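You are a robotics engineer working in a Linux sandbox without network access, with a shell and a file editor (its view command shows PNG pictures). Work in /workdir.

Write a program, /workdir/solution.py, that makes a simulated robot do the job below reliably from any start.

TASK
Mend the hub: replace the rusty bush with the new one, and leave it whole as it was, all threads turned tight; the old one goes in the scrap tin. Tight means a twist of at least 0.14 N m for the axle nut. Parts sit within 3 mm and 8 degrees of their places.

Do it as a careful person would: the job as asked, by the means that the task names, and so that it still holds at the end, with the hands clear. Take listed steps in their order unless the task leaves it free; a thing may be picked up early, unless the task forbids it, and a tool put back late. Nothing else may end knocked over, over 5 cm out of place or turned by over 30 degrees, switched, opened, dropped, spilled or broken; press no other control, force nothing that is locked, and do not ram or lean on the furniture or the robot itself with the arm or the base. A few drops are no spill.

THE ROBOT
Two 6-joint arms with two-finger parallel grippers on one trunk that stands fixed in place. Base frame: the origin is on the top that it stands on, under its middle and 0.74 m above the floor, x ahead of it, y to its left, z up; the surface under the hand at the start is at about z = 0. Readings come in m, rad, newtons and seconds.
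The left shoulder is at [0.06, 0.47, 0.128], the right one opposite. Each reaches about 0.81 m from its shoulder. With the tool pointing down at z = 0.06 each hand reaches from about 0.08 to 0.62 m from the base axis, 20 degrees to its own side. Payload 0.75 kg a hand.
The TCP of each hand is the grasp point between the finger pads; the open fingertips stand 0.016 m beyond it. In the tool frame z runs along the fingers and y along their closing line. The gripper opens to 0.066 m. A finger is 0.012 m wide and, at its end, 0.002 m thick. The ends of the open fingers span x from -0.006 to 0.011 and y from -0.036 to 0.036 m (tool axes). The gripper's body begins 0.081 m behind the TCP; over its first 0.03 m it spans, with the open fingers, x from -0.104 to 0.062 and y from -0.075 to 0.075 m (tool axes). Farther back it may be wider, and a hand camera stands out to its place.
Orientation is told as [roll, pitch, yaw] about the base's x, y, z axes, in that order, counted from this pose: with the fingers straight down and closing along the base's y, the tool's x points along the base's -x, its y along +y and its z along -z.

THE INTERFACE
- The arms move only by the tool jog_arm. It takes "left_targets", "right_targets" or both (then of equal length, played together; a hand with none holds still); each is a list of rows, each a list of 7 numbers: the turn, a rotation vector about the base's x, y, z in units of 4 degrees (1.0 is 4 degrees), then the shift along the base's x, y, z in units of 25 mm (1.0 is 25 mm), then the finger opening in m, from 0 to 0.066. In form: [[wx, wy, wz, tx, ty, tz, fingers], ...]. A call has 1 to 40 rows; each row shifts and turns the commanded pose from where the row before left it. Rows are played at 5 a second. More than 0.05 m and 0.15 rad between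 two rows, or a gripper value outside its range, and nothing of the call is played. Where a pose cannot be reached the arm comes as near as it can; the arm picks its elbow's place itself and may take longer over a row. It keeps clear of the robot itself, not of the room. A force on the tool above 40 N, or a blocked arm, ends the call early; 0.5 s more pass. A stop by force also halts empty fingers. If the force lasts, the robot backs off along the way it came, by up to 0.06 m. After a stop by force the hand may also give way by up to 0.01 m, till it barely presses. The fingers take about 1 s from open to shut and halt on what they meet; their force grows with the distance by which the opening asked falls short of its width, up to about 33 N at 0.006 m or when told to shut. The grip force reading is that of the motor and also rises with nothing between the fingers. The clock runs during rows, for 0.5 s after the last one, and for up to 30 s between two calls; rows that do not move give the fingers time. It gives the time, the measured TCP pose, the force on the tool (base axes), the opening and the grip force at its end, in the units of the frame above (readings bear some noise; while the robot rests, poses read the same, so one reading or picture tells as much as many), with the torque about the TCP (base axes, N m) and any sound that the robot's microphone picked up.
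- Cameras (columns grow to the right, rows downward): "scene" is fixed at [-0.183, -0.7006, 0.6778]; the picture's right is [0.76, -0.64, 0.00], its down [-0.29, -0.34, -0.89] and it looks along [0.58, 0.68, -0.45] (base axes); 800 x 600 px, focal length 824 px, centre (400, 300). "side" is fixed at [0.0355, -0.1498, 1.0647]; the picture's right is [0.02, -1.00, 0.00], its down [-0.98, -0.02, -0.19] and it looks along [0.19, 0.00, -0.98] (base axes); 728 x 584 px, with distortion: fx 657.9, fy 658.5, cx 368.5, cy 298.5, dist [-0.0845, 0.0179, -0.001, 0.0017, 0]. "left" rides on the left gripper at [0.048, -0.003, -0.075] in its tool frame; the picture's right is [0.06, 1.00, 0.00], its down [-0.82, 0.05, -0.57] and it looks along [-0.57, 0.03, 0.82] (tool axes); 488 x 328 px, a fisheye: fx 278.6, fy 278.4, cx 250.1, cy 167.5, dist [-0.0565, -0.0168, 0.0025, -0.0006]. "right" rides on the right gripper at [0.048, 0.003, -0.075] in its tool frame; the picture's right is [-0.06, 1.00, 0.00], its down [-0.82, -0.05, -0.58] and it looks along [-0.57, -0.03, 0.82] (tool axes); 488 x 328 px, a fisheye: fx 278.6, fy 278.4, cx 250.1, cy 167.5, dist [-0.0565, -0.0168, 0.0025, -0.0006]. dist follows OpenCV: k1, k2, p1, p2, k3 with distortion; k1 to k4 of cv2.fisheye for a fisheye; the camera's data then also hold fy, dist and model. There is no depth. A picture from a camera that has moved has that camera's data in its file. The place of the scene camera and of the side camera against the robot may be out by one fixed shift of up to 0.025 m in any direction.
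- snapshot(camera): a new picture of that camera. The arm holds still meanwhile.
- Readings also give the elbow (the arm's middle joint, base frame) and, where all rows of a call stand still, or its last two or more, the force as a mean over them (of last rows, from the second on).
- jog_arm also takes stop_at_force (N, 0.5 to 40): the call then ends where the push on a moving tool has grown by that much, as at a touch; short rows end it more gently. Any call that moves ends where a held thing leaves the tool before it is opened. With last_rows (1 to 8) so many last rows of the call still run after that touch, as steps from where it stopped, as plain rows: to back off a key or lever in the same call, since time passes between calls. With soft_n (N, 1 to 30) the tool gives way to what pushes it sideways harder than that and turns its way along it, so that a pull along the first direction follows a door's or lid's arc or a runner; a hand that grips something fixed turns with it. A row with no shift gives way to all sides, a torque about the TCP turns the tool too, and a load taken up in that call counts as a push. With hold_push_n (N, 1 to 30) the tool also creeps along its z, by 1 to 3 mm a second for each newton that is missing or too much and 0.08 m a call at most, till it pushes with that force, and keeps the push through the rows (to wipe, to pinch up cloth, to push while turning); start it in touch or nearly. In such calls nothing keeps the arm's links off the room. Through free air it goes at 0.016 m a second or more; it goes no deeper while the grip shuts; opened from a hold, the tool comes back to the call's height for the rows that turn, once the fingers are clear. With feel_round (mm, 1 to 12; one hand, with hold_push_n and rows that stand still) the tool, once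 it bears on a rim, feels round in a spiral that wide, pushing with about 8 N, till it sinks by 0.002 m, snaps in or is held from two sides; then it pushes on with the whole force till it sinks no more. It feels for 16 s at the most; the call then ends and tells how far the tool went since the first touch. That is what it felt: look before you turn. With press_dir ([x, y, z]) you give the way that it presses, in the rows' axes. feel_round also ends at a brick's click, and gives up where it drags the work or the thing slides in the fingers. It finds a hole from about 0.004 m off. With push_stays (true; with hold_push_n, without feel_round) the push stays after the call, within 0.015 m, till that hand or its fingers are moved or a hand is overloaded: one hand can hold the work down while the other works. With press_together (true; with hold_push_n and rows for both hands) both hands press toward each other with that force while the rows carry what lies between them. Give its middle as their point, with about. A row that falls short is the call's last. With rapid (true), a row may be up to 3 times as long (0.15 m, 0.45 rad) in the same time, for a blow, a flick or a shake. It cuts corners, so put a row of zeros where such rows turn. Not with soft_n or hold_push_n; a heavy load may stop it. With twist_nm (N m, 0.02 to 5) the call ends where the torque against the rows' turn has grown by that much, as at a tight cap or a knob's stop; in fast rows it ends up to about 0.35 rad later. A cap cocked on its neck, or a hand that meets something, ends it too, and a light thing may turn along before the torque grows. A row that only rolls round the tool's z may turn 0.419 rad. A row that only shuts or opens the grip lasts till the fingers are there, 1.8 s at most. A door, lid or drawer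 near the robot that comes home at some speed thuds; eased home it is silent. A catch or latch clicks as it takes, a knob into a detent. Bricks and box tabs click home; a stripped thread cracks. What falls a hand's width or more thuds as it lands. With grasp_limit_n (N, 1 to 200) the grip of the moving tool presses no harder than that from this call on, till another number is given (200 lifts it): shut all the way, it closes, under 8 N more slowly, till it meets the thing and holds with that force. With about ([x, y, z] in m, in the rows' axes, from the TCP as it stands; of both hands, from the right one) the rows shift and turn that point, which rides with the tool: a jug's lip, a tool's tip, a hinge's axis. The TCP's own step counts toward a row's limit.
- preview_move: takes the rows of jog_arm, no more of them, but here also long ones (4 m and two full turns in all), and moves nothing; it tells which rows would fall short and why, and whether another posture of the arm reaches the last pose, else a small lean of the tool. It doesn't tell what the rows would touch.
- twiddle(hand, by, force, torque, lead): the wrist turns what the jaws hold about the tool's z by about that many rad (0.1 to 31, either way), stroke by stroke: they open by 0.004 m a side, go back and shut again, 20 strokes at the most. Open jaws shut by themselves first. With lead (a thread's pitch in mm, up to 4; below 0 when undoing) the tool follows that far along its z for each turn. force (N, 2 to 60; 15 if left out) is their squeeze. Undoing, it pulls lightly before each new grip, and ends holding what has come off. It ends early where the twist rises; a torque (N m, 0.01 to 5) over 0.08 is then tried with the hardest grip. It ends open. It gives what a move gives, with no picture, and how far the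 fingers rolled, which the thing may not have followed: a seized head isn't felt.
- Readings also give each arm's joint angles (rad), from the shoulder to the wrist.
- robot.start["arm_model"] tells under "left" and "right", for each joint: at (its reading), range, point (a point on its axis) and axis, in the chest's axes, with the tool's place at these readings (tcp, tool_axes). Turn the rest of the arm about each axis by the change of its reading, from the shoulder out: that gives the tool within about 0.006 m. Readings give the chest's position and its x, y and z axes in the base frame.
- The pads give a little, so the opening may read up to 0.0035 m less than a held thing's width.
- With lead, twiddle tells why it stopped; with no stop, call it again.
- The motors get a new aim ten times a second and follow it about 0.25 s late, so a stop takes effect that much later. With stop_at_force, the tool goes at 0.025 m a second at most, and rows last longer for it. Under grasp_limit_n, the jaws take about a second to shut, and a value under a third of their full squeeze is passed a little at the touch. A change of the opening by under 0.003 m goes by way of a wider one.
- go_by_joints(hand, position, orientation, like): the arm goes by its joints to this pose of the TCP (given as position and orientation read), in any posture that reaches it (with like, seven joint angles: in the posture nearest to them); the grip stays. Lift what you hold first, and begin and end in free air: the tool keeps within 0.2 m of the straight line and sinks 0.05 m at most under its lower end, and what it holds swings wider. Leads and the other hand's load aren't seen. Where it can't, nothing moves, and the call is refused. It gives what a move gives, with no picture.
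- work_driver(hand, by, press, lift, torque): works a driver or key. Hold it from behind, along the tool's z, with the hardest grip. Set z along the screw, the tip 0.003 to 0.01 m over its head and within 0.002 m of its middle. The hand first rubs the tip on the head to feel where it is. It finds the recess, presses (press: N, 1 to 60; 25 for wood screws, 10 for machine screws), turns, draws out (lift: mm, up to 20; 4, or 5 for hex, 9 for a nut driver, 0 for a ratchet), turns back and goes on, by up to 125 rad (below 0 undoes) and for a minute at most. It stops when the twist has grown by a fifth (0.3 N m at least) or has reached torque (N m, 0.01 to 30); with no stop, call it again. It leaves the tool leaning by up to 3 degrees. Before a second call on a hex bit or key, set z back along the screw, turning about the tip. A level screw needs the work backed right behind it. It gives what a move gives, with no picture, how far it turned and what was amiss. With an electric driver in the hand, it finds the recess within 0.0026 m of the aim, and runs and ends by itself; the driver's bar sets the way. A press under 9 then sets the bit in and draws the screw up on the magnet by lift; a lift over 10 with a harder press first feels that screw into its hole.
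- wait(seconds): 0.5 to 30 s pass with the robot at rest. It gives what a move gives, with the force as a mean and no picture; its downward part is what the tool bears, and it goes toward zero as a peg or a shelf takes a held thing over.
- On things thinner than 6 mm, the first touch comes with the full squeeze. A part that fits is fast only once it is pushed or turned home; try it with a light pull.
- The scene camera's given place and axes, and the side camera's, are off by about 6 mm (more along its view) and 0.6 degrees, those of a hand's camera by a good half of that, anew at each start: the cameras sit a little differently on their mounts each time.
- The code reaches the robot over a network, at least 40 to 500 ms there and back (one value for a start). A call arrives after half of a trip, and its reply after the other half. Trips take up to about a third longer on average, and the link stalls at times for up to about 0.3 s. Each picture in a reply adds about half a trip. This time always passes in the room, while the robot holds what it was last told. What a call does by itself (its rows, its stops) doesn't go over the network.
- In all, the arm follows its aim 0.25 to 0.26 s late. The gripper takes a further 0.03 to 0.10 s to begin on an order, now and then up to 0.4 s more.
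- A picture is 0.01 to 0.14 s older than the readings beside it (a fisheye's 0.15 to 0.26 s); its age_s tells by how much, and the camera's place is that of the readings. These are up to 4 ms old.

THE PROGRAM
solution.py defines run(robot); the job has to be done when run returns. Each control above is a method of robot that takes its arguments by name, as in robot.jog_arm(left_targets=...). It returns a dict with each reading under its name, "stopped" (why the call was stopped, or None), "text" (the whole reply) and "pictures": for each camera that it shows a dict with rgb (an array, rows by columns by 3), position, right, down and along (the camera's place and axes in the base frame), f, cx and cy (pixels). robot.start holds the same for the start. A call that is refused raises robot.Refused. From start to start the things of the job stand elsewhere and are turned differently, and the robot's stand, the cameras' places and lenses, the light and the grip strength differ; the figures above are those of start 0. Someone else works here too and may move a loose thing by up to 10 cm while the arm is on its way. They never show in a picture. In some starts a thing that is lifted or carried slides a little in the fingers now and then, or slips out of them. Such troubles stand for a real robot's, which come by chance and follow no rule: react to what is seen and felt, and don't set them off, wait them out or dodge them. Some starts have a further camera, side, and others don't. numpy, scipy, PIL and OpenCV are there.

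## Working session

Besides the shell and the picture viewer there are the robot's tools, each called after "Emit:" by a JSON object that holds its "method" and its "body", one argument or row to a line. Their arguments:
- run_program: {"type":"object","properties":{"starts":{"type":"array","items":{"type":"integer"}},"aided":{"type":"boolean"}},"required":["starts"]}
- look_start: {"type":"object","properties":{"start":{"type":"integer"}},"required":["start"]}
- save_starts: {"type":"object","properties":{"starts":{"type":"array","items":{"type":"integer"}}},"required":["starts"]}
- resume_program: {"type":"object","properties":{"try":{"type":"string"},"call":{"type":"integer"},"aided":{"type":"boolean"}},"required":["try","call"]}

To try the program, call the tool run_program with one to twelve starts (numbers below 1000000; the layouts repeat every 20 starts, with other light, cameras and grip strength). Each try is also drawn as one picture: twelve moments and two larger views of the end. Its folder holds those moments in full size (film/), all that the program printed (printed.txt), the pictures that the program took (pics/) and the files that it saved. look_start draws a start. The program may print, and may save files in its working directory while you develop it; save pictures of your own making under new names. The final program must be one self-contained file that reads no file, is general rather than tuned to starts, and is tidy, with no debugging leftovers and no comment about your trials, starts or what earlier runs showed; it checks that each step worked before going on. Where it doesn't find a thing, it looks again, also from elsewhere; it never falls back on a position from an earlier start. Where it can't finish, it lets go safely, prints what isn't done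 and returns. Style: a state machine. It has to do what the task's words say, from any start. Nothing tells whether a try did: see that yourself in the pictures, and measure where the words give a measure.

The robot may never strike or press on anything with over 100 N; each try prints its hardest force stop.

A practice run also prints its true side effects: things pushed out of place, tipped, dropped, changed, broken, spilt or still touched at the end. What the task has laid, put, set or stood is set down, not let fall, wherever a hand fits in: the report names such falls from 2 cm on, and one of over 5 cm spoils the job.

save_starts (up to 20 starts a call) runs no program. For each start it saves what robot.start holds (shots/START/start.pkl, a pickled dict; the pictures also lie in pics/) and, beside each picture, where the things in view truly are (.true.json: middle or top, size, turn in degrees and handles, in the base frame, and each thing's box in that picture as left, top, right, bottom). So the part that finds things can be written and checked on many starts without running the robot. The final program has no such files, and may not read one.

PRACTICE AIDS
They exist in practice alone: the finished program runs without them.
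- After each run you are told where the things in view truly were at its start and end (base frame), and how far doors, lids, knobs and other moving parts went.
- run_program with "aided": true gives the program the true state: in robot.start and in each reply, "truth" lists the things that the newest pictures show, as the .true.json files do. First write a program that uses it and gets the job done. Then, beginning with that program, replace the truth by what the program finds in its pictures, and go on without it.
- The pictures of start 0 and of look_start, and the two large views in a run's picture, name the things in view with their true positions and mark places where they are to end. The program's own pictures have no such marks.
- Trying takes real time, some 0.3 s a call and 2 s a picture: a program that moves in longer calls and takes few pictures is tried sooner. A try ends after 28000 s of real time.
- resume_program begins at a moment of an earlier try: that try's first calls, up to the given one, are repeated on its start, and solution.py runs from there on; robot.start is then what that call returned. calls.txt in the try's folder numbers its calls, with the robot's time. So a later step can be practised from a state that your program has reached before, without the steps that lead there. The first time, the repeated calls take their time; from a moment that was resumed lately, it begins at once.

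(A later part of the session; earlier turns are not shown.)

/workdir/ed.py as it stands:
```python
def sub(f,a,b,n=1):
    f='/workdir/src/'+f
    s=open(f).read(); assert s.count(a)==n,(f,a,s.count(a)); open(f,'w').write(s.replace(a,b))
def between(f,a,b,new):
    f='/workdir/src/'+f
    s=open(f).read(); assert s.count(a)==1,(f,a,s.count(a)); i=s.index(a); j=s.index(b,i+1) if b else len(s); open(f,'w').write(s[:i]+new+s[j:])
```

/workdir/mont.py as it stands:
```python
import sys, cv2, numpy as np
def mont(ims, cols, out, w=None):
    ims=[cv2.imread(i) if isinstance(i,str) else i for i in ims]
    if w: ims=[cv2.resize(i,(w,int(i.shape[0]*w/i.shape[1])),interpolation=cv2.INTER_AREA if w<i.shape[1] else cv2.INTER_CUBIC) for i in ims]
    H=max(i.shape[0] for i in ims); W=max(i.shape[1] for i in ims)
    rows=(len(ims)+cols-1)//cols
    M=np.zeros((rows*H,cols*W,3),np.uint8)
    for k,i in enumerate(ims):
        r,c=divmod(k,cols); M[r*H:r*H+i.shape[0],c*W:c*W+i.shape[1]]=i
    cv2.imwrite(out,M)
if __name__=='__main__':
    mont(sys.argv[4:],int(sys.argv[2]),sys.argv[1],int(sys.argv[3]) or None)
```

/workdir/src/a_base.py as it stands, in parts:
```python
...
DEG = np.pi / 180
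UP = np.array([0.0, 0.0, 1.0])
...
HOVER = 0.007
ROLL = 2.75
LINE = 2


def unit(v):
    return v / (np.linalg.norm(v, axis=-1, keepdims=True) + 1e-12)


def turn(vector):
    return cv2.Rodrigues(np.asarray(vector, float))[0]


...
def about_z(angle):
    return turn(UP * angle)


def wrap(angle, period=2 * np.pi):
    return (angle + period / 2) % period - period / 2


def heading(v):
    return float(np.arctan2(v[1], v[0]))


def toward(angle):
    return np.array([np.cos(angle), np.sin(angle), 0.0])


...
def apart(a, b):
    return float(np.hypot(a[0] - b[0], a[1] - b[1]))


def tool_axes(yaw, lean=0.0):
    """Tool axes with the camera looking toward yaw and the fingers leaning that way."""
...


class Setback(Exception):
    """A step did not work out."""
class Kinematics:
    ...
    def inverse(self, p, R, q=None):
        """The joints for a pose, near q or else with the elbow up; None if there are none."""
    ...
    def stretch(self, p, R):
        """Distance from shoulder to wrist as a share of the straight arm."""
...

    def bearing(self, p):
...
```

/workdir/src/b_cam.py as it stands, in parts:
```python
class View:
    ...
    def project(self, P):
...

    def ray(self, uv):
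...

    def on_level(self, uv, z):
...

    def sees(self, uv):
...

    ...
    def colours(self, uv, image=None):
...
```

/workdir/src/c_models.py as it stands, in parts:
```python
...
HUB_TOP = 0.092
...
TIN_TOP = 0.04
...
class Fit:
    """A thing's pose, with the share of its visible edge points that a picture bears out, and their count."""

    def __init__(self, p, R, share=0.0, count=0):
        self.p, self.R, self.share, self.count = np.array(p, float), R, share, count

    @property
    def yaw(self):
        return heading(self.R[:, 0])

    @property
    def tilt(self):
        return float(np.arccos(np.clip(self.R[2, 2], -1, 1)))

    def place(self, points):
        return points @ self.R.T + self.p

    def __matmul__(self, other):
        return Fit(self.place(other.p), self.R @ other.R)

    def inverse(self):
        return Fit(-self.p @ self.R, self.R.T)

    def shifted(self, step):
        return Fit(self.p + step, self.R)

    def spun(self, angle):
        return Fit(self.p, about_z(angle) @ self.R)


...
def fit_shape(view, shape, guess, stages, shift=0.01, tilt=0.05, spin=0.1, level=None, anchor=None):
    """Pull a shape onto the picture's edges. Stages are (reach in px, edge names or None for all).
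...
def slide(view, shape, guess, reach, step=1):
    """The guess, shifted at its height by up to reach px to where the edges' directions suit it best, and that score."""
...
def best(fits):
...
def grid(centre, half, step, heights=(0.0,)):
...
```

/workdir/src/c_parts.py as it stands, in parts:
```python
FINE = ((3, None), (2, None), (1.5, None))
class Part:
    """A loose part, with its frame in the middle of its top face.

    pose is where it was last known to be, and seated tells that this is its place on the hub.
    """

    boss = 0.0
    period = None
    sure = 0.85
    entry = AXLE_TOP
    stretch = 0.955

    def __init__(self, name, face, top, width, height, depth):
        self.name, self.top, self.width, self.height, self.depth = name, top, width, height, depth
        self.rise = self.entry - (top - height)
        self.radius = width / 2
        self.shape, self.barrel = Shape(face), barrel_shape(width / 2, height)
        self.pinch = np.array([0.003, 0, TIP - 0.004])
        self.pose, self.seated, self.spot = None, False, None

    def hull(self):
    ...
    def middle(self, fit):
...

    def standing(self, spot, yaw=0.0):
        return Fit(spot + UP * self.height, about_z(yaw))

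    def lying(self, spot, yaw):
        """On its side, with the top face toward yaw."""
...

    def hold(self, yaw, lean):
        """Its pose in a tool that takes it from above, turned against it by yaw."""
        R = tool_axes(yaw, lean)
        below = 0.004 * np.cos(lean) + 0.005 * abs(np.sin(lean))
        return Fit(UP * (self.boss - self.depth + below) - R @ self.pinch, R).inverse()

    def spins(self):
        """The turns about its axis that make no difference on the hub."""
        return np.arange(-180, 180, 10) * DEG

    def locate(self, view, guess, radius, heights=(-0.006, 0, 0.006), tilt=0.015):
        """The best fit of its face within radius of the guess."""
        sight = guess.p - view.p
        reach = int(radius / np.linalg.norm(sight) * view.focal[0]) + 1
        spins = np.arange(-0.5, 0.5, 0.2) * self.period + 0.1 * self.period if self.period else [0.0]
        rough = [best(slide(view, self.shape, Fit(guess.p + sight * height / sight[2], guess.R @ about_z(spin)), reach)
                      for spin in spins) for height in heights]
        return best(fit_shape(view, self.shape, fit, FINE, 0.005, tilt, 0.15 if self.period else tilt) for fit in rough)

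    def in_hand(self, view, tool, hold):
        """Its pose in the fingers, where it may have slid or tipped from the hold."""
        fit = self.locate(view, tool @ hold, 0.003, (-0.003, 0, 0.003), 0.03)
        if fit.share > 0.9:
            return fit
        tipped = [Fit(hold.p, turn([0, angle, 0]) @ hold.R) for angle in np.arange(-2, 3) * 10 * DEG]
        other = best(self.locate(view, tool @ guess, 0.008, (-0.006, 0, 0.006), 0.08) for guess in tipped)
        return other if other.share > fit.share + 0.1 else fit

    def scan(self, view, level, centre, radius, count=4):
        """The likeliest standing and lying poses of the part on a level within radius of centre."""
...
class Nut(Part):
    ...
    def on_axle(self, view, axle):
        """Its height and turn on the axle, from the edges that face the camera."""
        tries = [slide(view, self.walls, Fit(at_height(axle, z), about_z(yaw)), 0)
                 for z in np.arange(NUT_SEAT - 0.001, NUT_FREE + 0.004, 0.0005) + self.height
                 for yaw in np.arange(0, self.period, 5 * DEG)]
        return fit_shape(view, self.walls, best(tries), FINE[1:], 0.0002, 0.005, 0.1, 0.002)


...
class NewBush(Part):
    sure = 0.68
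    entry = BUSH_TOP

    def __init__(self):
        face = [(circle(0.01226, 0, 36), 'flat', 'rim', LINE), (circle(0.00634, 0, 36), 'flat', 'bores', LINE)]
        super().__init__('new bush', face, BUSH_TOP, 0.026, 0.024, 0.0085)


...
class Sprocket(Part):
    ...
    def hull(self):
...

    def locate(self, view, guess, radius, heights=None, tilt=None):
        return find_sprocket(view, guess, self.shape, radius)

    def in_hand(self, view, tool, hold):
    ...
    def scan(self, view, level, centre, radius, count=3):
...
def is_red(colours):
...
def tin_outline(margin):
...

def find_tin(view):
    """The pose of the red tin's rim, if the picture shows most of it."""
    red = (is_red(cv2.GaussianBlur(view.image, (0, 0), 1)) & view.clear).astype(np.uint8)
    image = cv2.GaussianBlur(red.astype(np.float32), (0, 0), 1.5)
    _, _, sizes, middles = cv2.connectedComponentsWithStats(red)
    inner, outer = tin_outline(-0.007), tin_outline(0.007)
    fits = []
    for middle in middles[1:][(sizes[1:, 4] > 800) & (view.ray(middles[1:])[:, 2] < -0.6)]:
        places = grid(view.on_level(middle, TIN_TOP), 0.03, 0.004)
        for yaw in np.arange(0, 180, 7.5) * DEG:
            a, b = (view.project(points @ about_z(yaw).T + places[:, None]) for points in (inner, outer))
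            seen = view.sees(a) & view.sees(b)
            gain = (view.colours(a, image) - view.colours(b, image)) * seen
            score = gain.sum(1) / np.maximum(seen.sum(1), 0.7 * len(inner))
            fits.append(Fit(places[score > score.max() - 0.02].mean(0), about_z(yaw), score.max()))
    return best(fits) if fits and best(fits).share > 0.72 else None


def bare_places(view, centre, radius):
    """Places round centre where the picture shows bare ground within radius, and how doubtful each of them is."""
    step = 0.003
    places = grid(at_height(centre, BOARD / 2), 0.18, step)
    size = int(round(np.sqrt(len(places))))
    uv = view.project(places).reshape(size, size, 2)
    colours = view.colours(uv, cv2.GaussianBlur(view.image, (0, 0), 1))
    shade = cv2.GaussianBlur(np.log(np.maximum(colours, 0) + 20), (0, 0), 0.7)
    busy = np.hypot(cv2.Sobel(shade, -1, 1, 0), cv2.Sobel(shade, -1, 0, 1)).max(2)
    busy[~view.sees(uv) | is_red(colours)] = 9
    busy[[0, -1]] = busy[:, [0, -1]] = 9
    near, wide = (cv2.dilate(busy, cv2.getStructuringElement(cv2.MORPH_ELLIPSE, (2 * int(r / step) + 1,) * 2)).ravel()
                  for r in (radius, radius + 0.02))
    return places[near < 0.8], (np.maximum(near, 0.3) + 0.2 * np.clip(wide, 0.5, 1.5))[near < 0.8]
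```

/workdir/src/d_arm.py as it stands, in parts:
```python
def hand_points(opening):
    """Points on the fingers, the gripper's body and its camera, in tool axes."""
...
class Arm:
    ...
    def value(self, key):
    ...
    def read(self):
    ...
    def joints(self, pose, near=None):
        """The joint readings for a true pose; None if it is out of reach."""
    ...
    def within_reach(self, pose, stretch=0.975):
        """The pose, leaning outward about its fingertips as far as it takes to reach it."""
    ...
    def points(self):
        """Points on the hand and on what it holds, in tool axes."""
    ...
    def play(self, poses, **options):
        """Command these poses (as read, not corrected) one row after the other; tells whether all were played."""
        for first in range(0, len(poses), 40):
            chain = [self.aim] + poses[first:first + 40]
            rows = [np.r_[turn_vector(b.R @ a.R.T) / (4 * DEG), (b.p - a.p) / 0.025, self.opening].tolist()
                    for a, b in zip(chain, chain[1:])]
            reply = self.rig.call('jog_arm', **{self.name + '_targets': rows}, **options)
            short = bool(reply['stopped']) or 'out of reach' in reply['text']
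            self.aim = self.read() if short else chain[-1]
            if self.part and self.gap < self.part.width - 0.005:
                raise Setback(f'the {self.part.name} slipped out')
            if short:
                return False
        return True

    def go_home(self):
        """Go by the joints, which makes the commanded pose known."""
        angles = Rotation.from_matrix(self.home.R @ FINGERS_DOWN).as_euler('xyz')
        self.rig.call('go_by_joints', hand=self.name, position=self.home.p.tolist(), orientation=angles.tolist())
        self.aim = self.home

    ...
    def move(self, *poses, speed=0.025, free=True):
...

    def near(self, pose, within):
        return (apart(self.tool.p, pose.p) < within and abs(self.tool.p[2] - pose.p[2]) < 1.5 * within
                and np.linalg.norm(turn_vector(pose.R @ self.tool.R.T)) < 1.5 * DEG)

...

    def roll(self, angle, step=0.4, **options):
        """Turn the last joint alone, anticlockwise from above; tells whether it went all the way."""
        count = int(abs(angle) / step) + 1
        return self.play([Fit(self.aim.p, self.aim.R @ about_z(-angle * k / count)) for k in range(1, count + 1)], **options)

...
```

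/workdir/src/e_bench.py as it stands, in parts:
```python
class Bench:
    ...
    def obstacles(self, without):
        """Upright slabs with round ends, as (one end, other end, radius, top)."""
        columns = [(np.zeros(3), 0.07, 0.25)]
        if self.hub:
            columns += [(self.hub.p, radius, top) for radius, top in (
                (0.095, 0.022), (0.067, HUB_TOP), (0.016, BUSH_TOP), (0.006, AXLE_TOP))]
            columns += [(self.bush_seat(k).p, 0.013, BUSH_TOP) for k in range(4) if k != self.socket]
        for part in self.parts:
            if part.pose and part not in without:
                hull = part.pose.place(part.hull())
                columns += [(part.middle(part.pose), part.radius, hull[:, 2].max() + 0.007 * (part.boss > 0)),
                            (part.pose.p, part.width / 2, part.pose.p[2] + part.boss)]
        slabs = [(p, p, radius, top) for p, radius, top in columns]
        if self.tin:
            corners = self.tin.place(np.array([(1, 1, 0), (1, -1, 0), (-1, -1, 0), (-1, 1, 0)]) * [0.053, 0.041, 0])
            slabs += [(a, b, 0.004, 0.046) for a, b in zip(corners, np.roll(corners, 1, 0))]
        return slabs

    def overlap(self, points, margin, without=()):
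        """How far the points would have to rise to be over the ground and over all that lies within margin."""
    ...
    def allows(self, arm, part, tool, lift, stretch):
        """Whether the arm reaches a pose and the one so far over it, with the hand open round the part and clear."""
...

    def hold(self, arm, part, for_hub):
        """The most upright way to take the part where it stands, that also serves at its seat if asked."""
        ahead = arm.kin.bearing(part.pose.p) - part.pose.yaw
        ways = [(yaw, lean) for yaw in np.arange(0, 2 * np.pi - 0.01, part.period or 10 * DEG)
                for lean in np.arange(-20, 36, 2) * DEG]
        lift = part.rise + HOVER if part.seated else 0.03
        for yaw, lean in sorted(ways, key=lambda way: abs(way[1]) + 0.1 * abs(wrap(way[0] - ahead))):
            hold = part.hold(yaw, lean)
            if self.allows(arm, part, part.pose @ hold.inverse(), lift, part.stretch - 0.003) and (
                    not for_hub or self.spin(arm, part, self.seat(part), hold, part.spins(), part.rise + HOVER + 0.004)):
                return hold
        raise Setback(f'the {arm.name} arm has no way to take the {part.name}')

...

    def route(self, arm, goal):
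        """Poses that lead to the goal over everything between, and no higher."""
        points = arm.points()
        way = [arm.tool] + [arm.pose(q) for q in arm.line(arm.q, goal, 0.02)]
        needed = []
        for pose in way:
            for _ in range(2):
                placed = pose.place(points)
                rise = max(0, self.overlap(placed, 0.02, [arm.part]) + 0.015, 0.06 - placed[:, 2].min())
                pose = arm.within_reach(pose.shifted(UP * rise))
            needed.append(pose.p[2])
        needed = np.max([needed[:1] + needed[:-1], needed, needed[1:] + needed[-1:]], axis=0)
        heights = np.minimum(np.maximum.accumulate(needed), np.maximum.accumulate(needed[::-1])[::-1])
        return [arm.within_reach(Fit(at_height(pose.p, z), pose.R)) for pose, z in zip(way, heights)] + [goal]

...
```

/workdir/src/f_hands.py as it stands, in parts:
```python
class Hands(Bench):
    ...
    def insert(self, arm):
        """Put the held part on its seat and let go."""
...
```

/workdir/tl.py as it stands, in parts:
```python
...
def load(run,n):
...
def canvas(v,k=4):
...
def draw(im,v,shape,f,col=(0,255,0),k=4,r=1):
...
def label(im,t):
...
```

```bash
cd /workdir; for s in 7 16; do ls runs/015_start$s | tr '\n' ' '; echo; done; python3 - <<'E'
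import pickle
for s in range(20):
    T=pickle.load(open(f'shots/{s}/T.pkl','rb'))
    if s==0: print(type(T), list(T)[:30] if isinstance(T,dict) else T[:2])
    g=lambda n: T[n] if n in T else None
    print(s,[(k,g(k).get('centre'),g(k).get('yaw'),g(k).get('tilt')) for k in ('rear wheel hub','bush','scrap tin') if g(k)])
E
```

```text
calls.txt film film.png moves.pkl pics printed.txt snap000.pkl snap000.png snap001.pkl snap001.png snap002.pkl snap002.png snap003.pkl snap003.png snap004.pkl snap004.png snap005.pkl snap005.png snap006.pkl snap006.png snap007.pkl snap007.png snap008.pkl snap008.png snap009.pkl snap009.png snap010.pkl snap010.png snap011.pkl snap011.png snap012.pkl snap012.png snap013.pkl snap013.png snap014.pkl snap014.png snap015.pkl snap015.png solution.py trace.txt 
calls.txt film film.png moves.pkl pics printed.txt snap000.pkl snap000.png snap001.pkl snap001.png snap002.pkl snap002.png snap003.pkl snap003.png snap004.pkl snap004.png snap005.pkl snap005.png snap006.pkl snap006.png snap007.pkl snap007.png snap008.pkl snap008.png snap009.pkl snap009.png snap010.pkl snap010.png snap011.pkl snap011.png snap012.pkl snap012.png snap013.pkl snap013.png snap014.pkl snap014.png snap015.pkl snap015.png solution.py trace.txt 
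<class 'dict'> ['rear wheel hub', 'bush', 'gold sprocket', 'axle spacer', 'axle nut', 'tin', 'brake pad carton', 'fork seal carton', 'spark plug carton', 'scrap tin', 'grey job board', 'green flat box left back ear', 'green flat box left lid wing', 'green flat box left side', 'orange t-shirt', 'rear hub leaflet']
0 [('rear wheel hub', [0.348, 0.057, 0.083], -115.0, 0), ('bush', [0.216, 0.268, 0.024], 24.0, 0), ('scrap tin', [0.178, 0.095, 0.024], 112.0, 9)]
1 [('rear wheel hub', [0.335, 0.011, 0.083], -115.0, 0), ('bush', [0.306, 0.147, 0.024], -128.0, 0), ('scrap tin', [0.268, 0.287, 0.027], 1.0, 0)]
2 [('rear wheel hub', [0.316, -0.032, 0.083], -115.0, 0), ('bush', [0.221, 0.218, 0.024], 121.0, 0), ('scrap tin', [0.322, 0.268, 0.027], 47.0, 0)]
3 [('rear wheel hub', [0.325, -0.045, 0.083], -46.0, 0), ('bush', [0.236, 0.108, 0.024], -148.0, 0), ('scrap tin', [0.365, 0.191, 0.027], -135.0, 0)]
4 [('rear wheel hub', [0.354, 0.014, 0.083], -99.0, 0), ('bush', [0.172, 0.112, 0.012], -66.0, 0), ('scrap tin', [0.32, 0.168, 0.027], -7.0, 0)]
5 [('rear wheel hub', [0.341, -0.02, 0.083], -75.0, 0), ('bush', [0.211, -0.053, 0.024], -110.0, 0), ('scrap tin', [0.368, 0.2, 0.027], -88.0, 0)]
6 [('rear wheel hub', [0.3, 0.013, 0.083], -82.0, 0), ('bush', [0.285, 0.267, 0.024], -51.0, 0), ('scrap tin', [0.175, 0.196, 0.023], -7.0, 8)]
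7 [('rear wheel hub', [0.356, 0.051, 0.083], -110.0, 0), ('bush', [0.171, 0.182, 0.013], 91.0, 90), ('scrap tin', [0.358, 0.241, 0.027], -109.0, 0)]
8 [('rear wheel hub', [0.355, -0.09, 0.083], -122.0, 0), ('bush', [0.174, 0.105, 0.012], -157.0, 0), ('scrap tin', [0.381, 0.196, 0.027], -91.0, 0)]
9 [('rear wheel hub', [0.316, -0.028, 0.083], -112.0, 0), ('bush', [0.215, 0.121, 0.024], -57.0, 0), ('scrap tin', [0.372, 0.189, 0.027], -93.0, 0)]
10 [('rear wheel hub', [0.371, 0.008, 0.083], -86.0, 0), ('bush', [0.161, 0.229, 0.012], 23.0, 0), ('scrap tin', [0.187, 0.069, 0.023], -90.0, 12)]
11 [('rear wheel hub', [0.337, 0.005, 0.083], -94.0, 0), ('bush', [0.214, 0.14, 0.024], -87.0, 0), ('scrap tin', [0.287, 0.269, 0.027], 1.0, 0)]
12 [('rear wheel hub', [0.36, 0.05, 0.083], -96.0, 0), ('bush', [0.243, -0.029, 0.024], 34.0, 0), ('scrap tin', [0.372, 0.198, 0.027], -92.0, 0)]
13 [('rear wheel hub', [0.321, 0.059, 0.083], -94.0, 0), ('bush', [0.256, 0.188, 0.024], 72.0, 0), ('scrap tin', [0.349, 0.226, 0.027], 104.0, 0)]
14 [('rear wheel hub', [0.316, -0.073, 0.083], -99.0, 0), ('bush', [0.254, 0.079, 0.024], -39.0, 0), ('scrap tin', [0.37, 0.212, 0.027], -91.0, 0)]
15 [('rear wheel hub', [0.336, 0.05, 0.083], -112.0, 0), ('bush', [0.23, 0.174, 0.024], -9.0, 0), ('scrap tin', [0.351, 0.231, 0.027], 175.0, 0)]
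16 [('rear wheel hub', [0.356, -0.073, 0.083], -69.0, 0), ('bush', [0.163, 0.257, 0.013], -80.0, 90), ('scrap tin', [0.315, 0.235, 0.027], 62.0, 0)]
17 [('rear wheel hub', [0.311, -0.017, 0.083], -82.0, 0), ('bush', [0.359, 0.249, 0.024], -12.0, 0), ('scrap tin', [0.164, 0.254, 0.022], -99.0, 8)]
18 [('rear wheel hub', [0.322, -0.076, 0.083], -116.0, 0), ('bush', [0.209, 0.244, 0.024], 88.0, 0), ('scrap tin', [0.396, 0.113, 0.027], 3.0, 0)]
19 [('rear wheel hub', [0.377, 0.004, 0.083], -87.0, 0), ('bush', [0.211, 0.062, 0.024], 149.0, 0), ('scrap tin', [0.362, 0.212, 0.027], -169.0, 0)]
```

```bash
cd /workdir; cat > t.py <<'E'
from tl import *
b=NewBush()
ims=[]
for s in (7,16):
    T=pickle.load(open(f'shots/{s}/T.pkl','rb')); c=np.array(T['bush']['centre'])
    for n in range(16):
        try: v=load(f'015_start{s}',n)
        except Exception as e: print(e); continue
        d=np.linalg.norm(c-v.p)
        if v.sees(v.project(c)) and d<0.33 and v.ray(v.project(c))[2]<-0.6:
            t=time.time(); st,ly=b.scan(v,0.006,c+[0.03,0.03,0],0.17)
            print(s,n,round(d,2),round(time.time()-t,1),'st',[(int(apart(f.p,c)*1000),round(f.share,2)) for f in st],'ly',[(int(apart(b.middle(f),c)*1000),round(f.share,2),round(heading(f.R[:,2])/DEG)) for f in ly])
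            im=canvas(v,2)
            for f in ly: draw(im,v,b.barrel,f,k=2,r=.7)
            ims.append(label(im,(s,n)))
print(len(ims))
ims=ims[:4]+[ims[0]*0]*(4-len(ims[:4]))
cv2.imwrite('v/a0.png',cv2.resize(np.vstack([np.hstack(ims[:2]),np.hstack(ims[2:])]),None,fx=.8,fy=.8,interpolation=cv2.INTER_AREA))
E
python3 t.py
```

```text
7 11 0.26 0.6 st [(142, 0.18), (15, 0.11), (2, 0.21), (210, 0.32)] ly [(4, np.float64(0.56), 0), (164, np.float64(0.29), 170), (17, np.float64(0.26), 49), (207, np.float64(0.23), 180)]
7 12 0.3 0.5 st [(139, 0.15), (189, 0.0), (197, 0.14), (153, 0.11)] ly [(29, np.float64(0.21), -34), (1, np.float64(0.2), 11), (192, np.float64(0.19), 89), (133, np.float64(0.19), 76)]
7 14 0.2 0.8 st [(12, 0.07), (3, 0.11), (203, 0.15), (149, 0.17)] ly [(5, np.float64(0.49), 9), (15, np.float64(0.41), 174), (18, np.float64(0.27), 15), (15, np.float64(0.26), -164)]
7 15 0.14 0.9 st [(153, 0.15), (111, 0.03), (8, 0.14), (96, 0.08)] ly [(4, np.float64(0.37), 9), (13, np.float64(0.34), 174), (22, np.float64(0.23), 30), (131, np.float64(0.17), 93)]
16 14 0.2 0.8 st [(21, 0.06), (82, 0.12), (12, 0.14), (111, 0.17)] ly [(10, np.float64(0.46), -159), (22, np.float64(0.38), 40), (21, np.float64(0.27), -170), (18, np.float64(0.23), -161)]
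16 15 0.14 0.9 st [(16, 0.07), (76, 0.11), (103, 0.12), (18, 0.08)] ly [(7, np.float64(0.42), -160), (9, np.float64(0.34), 35), (16, np.float64(0.28), -176), (16, np.float64(0.22), 34)]
6
```

View /workdir/v/a0.png

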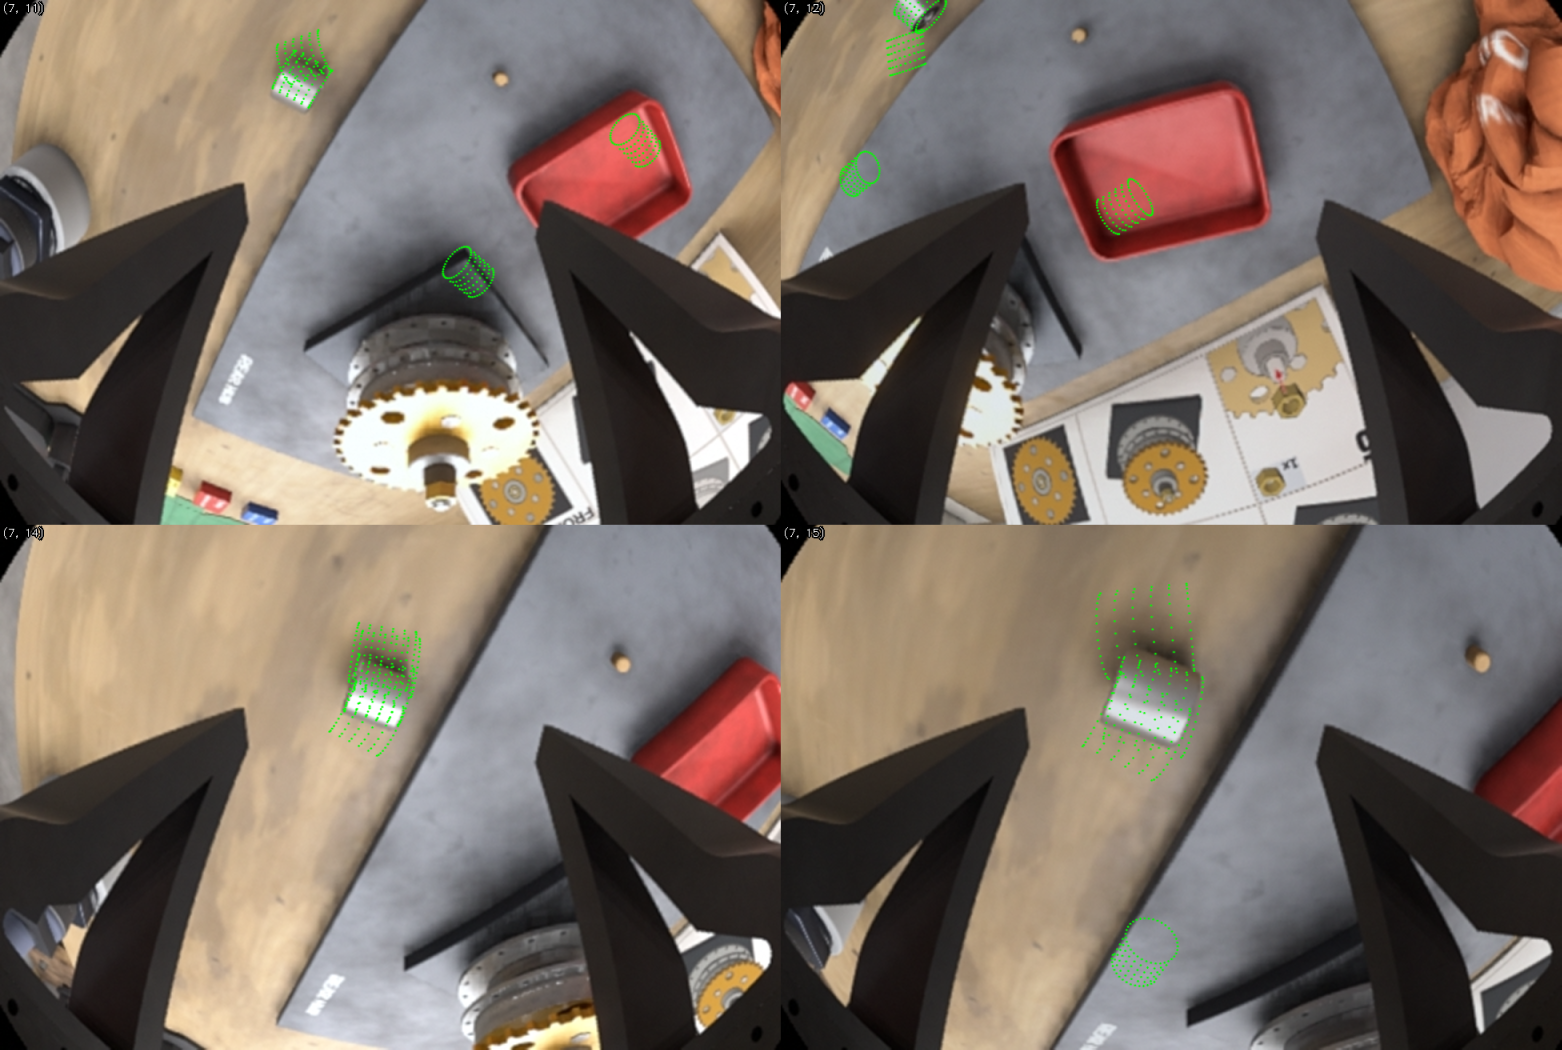

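```bash
cd /workdir; cp -r src old/src3; cat > e.py <<'E'
from ed import *
sub('a_base.py','LINE = 2\n','LINE = 2\nSURE = 0.6\nPITCH = 0.00125\n')
sub('c_models.py','''    def place(self, points):
        return points @ self.R.T + self.p
''','''    @property
    def lies(self):
        return self.tilt > 45 * DEG

    def place(self, points):
        return points @ self.R.T + self.p
''')
sub('c_parts.py',"    sure = 0.85\n","")
sub('c_parts.py',"    sure = 0.68\n","")
sub('c_parts.py',"    sure = 0.6\n","",2)
sub('c_parts.py',"        self.rise = self.entry - (top - height)\n","")
sub('c_parts.py','''    def standing(self, spot''','''    def summit(self, fit):
        return max(fit.place(self.hull())[:, 2].max(), fit.p[2] + self.boss)

    def rise(self, fit):
        """How far it has to go up from this pose on its seat to be clear."""
        return self.entry + HOVER - fit.p[2] + self.height

    def standing(self, spot''')
between('c_parts.py','    def hold(self, yaw, lean):','    def spins(self):\n        """','''    def ends(self, fit):
        """The two ways to tell how it lies: with either end as its top."""
        return [self.lying(self.middle(fit) - UP * self.width / 2, heading(fit.R[:, 2] * side)) for side in (1, -1)]

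    def resting(self, fit):
        """The nearest pose in which it stands or lies level."""
        return self.ends(fit)[0] if fit.lies else self.standing(self.middle(fit) - UP * self.height / 2, fit.yaw)

    def hold(self, yaw, lean):
        """Its pose in a tool that takes it from above, turned against it by yaw."""
        R = tool_axes(yaw, lean)
        below = 0.004 * np.cos(lean) + 0.005 * abs(np.sin(lean))
        return Fit(UP * (self.boss - self.depth + below) - R @ self.pinch, R).inverse()

    def lying_hold(self, lean):
        """Its pose in a tool that takes it as it lies, with the camera facing its top."""
        pose, R = self.lying(np.zeros(3), np.pi), tool_axes(0, lean)
        return Fit(np.array([-self.height / 6, 0, self.width / 2 - 0.002]) - R @ self.pinch, R).inverse() @ pose

''')
between('c_parts.py','    def locate(self, view, guess, radius, heights=(-0.006','    def in_hand(self, view, tool, hold):\n        """','''    def locate(self, view, guess, radius, depth=0.007, tilt=0.015):
        """The best fit of its face within radius of the guess, and up to depth nearer or farther."""
        sight = guess.p - view.p
        reach = int(radius / np.linalg.norm(sight) * view.focal[0]) + 1
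        spins = np.arange(-0.4, 0.5, 0.2) * self.period if self.period else [0.0]
        rough = [best(slide(view, self.shape, Fit(guess.p + unit(sight) * farther, guess.R @ about_z(spin)), reach)
                      for spin in spins) for farther in (-depth, 0, depth)]
        return best(fit_shape(view, self.shape, fit, FINE, 0.005, tilt, 0.15 if self.period or guess.lies else tilt)
                    for fit in rough)

''')
sub('c_parts.py',"0.003, (-0.003, 0, 0.003), 0.03)","0.003, 0.003, 0.03)")
sub('c_parts.py',"0.008, (-0.006, 0, 0.006), 0.08)","0.008, 0.007, 0.08)")
sub('c_parts.py',"def locate(self, view, guess, radius, heights=None, tilt=None):","def locate(self, view, guess, radius, depth=None, tilt=None):")
sub('c_parts.py',"FINE[1:], 0.0002, 0.005, 0.1, 0.002)","FINE[1:], 0.0003, 0.005, 0.1, 0.002)")
between('c_parts.py','def find_tin(view):','def bare_places','''def redness(view):
    red = is_red(cv2.GaussianBlur(view.image, (0, 0), 1)) & view.clear
    return cv2.GaussianBlur(red.astype(np.float32), (0, 0), 1.5)


def tin_scores(view, red, places, yaw, least):
    """How well the red tin suits each place; less than the share least of its rim in view counts against it."""
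    a, b = (view.project(tin_outline(margin) @ about_z(yaw).T + places[:, None]) for margin in (-0.007, 0.007))
    seen = view.sees(a) & view.sees(b)
    gain = (view.colours(a, red) - view.colours(b, red)) * seen
    return gain.sum(1) / np.maximum(seen.sum(1), least * seen.shape[1])


def find_tin(view):
    """The pose of the red tin's rim, if the picture shows most of it."""
    red = redness(view)
    _, _, sizes, middles = cv2.connectedComponentsWithStats((red > 0.5).astype(np.uint8))
    fits = []
    for middle in middles[1:][(sizes[1:, 4] > 800) & (view.ray(middles[1:])[:, 2] < -0.6)]:
        places = grid(view.on_level(middle, TIN_TOP), 0.03, 0.004)
        for yaw in np.arange(0, 180, 7.5) * DEG:
            score = tin_scores(view, red, places, yaw, 0.7)
            fits.append(Fit(places[score > score.max() - 0.02].mean(0), about_z(yaw), score.max()))
    return best(fits) if fits and best(fits).share > 0.72 else None


''')
# arm
sub('d_arm.py',"if self.part and self.gap < self.part.width - 0.005:","if self.part and not self.holds(self.part):")
sub('d_arm.py','''    def go_home(self):''','''    def holds(self, part):
        return self.gap > part.width - 0.005

    def go_home(self):''')
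sub('d_arm.py','''    def roll(self, angle, step''','''    @property
    def twist(self):
        """The torque with which the tool turns its hold clockwise from above."""
        return -float(self.read().R[:, 2] @ self.value('torque'))

    def roll(self, angle, step''')
sub('d_arm.py','''    def near(self, pose, within):''','''    def rise(self, height):
        self.move(self.within_reach(self.tool.shifted(UP * height)), speed=0.01, free=False)

    def near(self, pose, within):''')
# bench
sub('e_bench.py','''                hull = part.pose.place(part.hull())
                columns += [(part.middle(part.pose), part.radius, hull[:, 2].max() + 0.007 * (part.boss > 0)),
                            (part.pose.p, part.width / 2, part.pose.p[2] + part.boss)]
''','''                middle, summit = part.middle(part.pose), part.summit(part.pose)
                columns += [(middle, part.radius, summit - part.boss), (middle, part.width / 2, summit)]
''')
between('e_bench.py','    def hold(self, arm, part, for_hub):','    def route(','''    def lift_height(self, part):
        """How far the part has to go straight up from where it is."""
        if part.pose.p[2] > HUB_TOP and apart(part.pose.p, self.seat(part).p) < 0.01:
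            return max(part.rise(part.pose), 0.015)
        return 0.03

    def hold(self, arm, part, for_hub):
        """The most upright way to take the part where it stands, that also serves at its seat if asked; or None."""
        ahead = arm.kin.bearing(part.pose.p) - part.pose.yaw
        ways = [(yaw, lean) for yaw in np.arange(0, 2 * np.pi - 0.01, part.period or 10 * DEG)
                for lean in np.arange(-20, 36, 2) * DEG]
        seat = self.seat(part)
        for yaw, lean in sorted(ways, key=lambda way: abs(way[1]) + 0.1 * abs(wrap(way[0] - ahead))):
            hold = part.hold(yaw, lean)
            if self.allows(arm, part, part.pose @ hold.inverse(), self.lift_height(part), part.stretch - 0.003) and (
                    not for_hub or self.spin(arm, part, seat, hold, part.spins(), part.rise(seat) + 0.004)):
                return hold
        return None

    def lying_hold(self, arm, part):
        """The most leaning way to take the lying part, whose top is then the end that faces the camera; or None."""
        for lean in np.arange(38, -20, -4) * DEG:
            hold = part.lying_hold(lean)
            for end in sorted(part.ends(part.pose), key=lambda end: end.R[:, 2] @ toward(arm.kin.bearing(end.p))):
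                if self.allows(arm, part, end @ hold.inverse(), 0.04, part.stretch):
                    part.pose = end
                    return hold
        return None

    def putting(self, arm, spot):
        """The held part's pose on the spot: upright, or tipped so little that it rights itself, or else lying."""
        part = arm.part
        axis = unit(np.cross(UP, arm.hold.R[2]) + 1e-9)
        for tilt in np.array([0, 8, 16, 24, 30] + [90] * part.pose.lies) * DEG:
            pose = Fit(spot, turn(axis * tilt))
            pose = Fit(spot + (pose.p - part.middle(pose)) * [1, 1, 0] + UP * (spot[2] - pose.place(part.hull())[:, 2].min()), pose.R)
            pose = self.spin(arm, part, pose, arm.hold, np.arange(0, 360, 10) * DEG, 0.03)
            if pose and self.overlap((pose @ arm.hold.inverse()).place(hand_points(0)[-100:]), 0.005, [part]) < -0.016:
                return pose
        raise Setback(f'the {arm.name} arm cannot put the {part.name} down there')

    def viewpoint(self, arm, point, distance, yaw=None, slant=0.0):
        """A pose of the tool that shows the point from about that distance, leaning by about slant; or None."""
        aside = (10 if arm.part else 22) * DEG
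        sight = np.array([-np.sin(aside), 0, np.cos(aside)])
        for farther in np.arange(0, 0.15, 0.02):
            for lean in sorted(np.arange(-35, 50, 5) * DEG, key=lambda lean: abs(lean - slant)):
                R = tool_axes(arm.kin.bearing(point) if yaw is None else yaw, lean)
                pose = Fit(point - R @ (arm.mount.p + sight * (distance + farther)), R)
                if (arm.stretch(pose) < 0.95 and apart(pose.p, arm.kin.shoulder) > 0.2 and arm.joints(pose) is not None
                        and self.overlap(pose.place(arm.points()), 0.015, [arm.part]) < -0.012):
                    return pose
        return None

''')
E
python3 e.py; python3 - <<'E'
import sys; sys.path.insert(0,'/workdir')
from tl import *
p=hand_points(0.03); print(len(p)); print(p[-405:-400], p[-16:-14])
E
```

```text
789
[[-0.11   -0.08   -0.076 ]
 [-0.11   -0.08   -0.111 ]
 [-0.11   -0.0667 -0.076 ]
 [-0.11   -0.0667 -0.111 ]
 [-0.11   -0.0533 -0.076 ]] [[ 0.068  0.08  -0.111]
 [ 0.05  -0.021 -0.068]]
```

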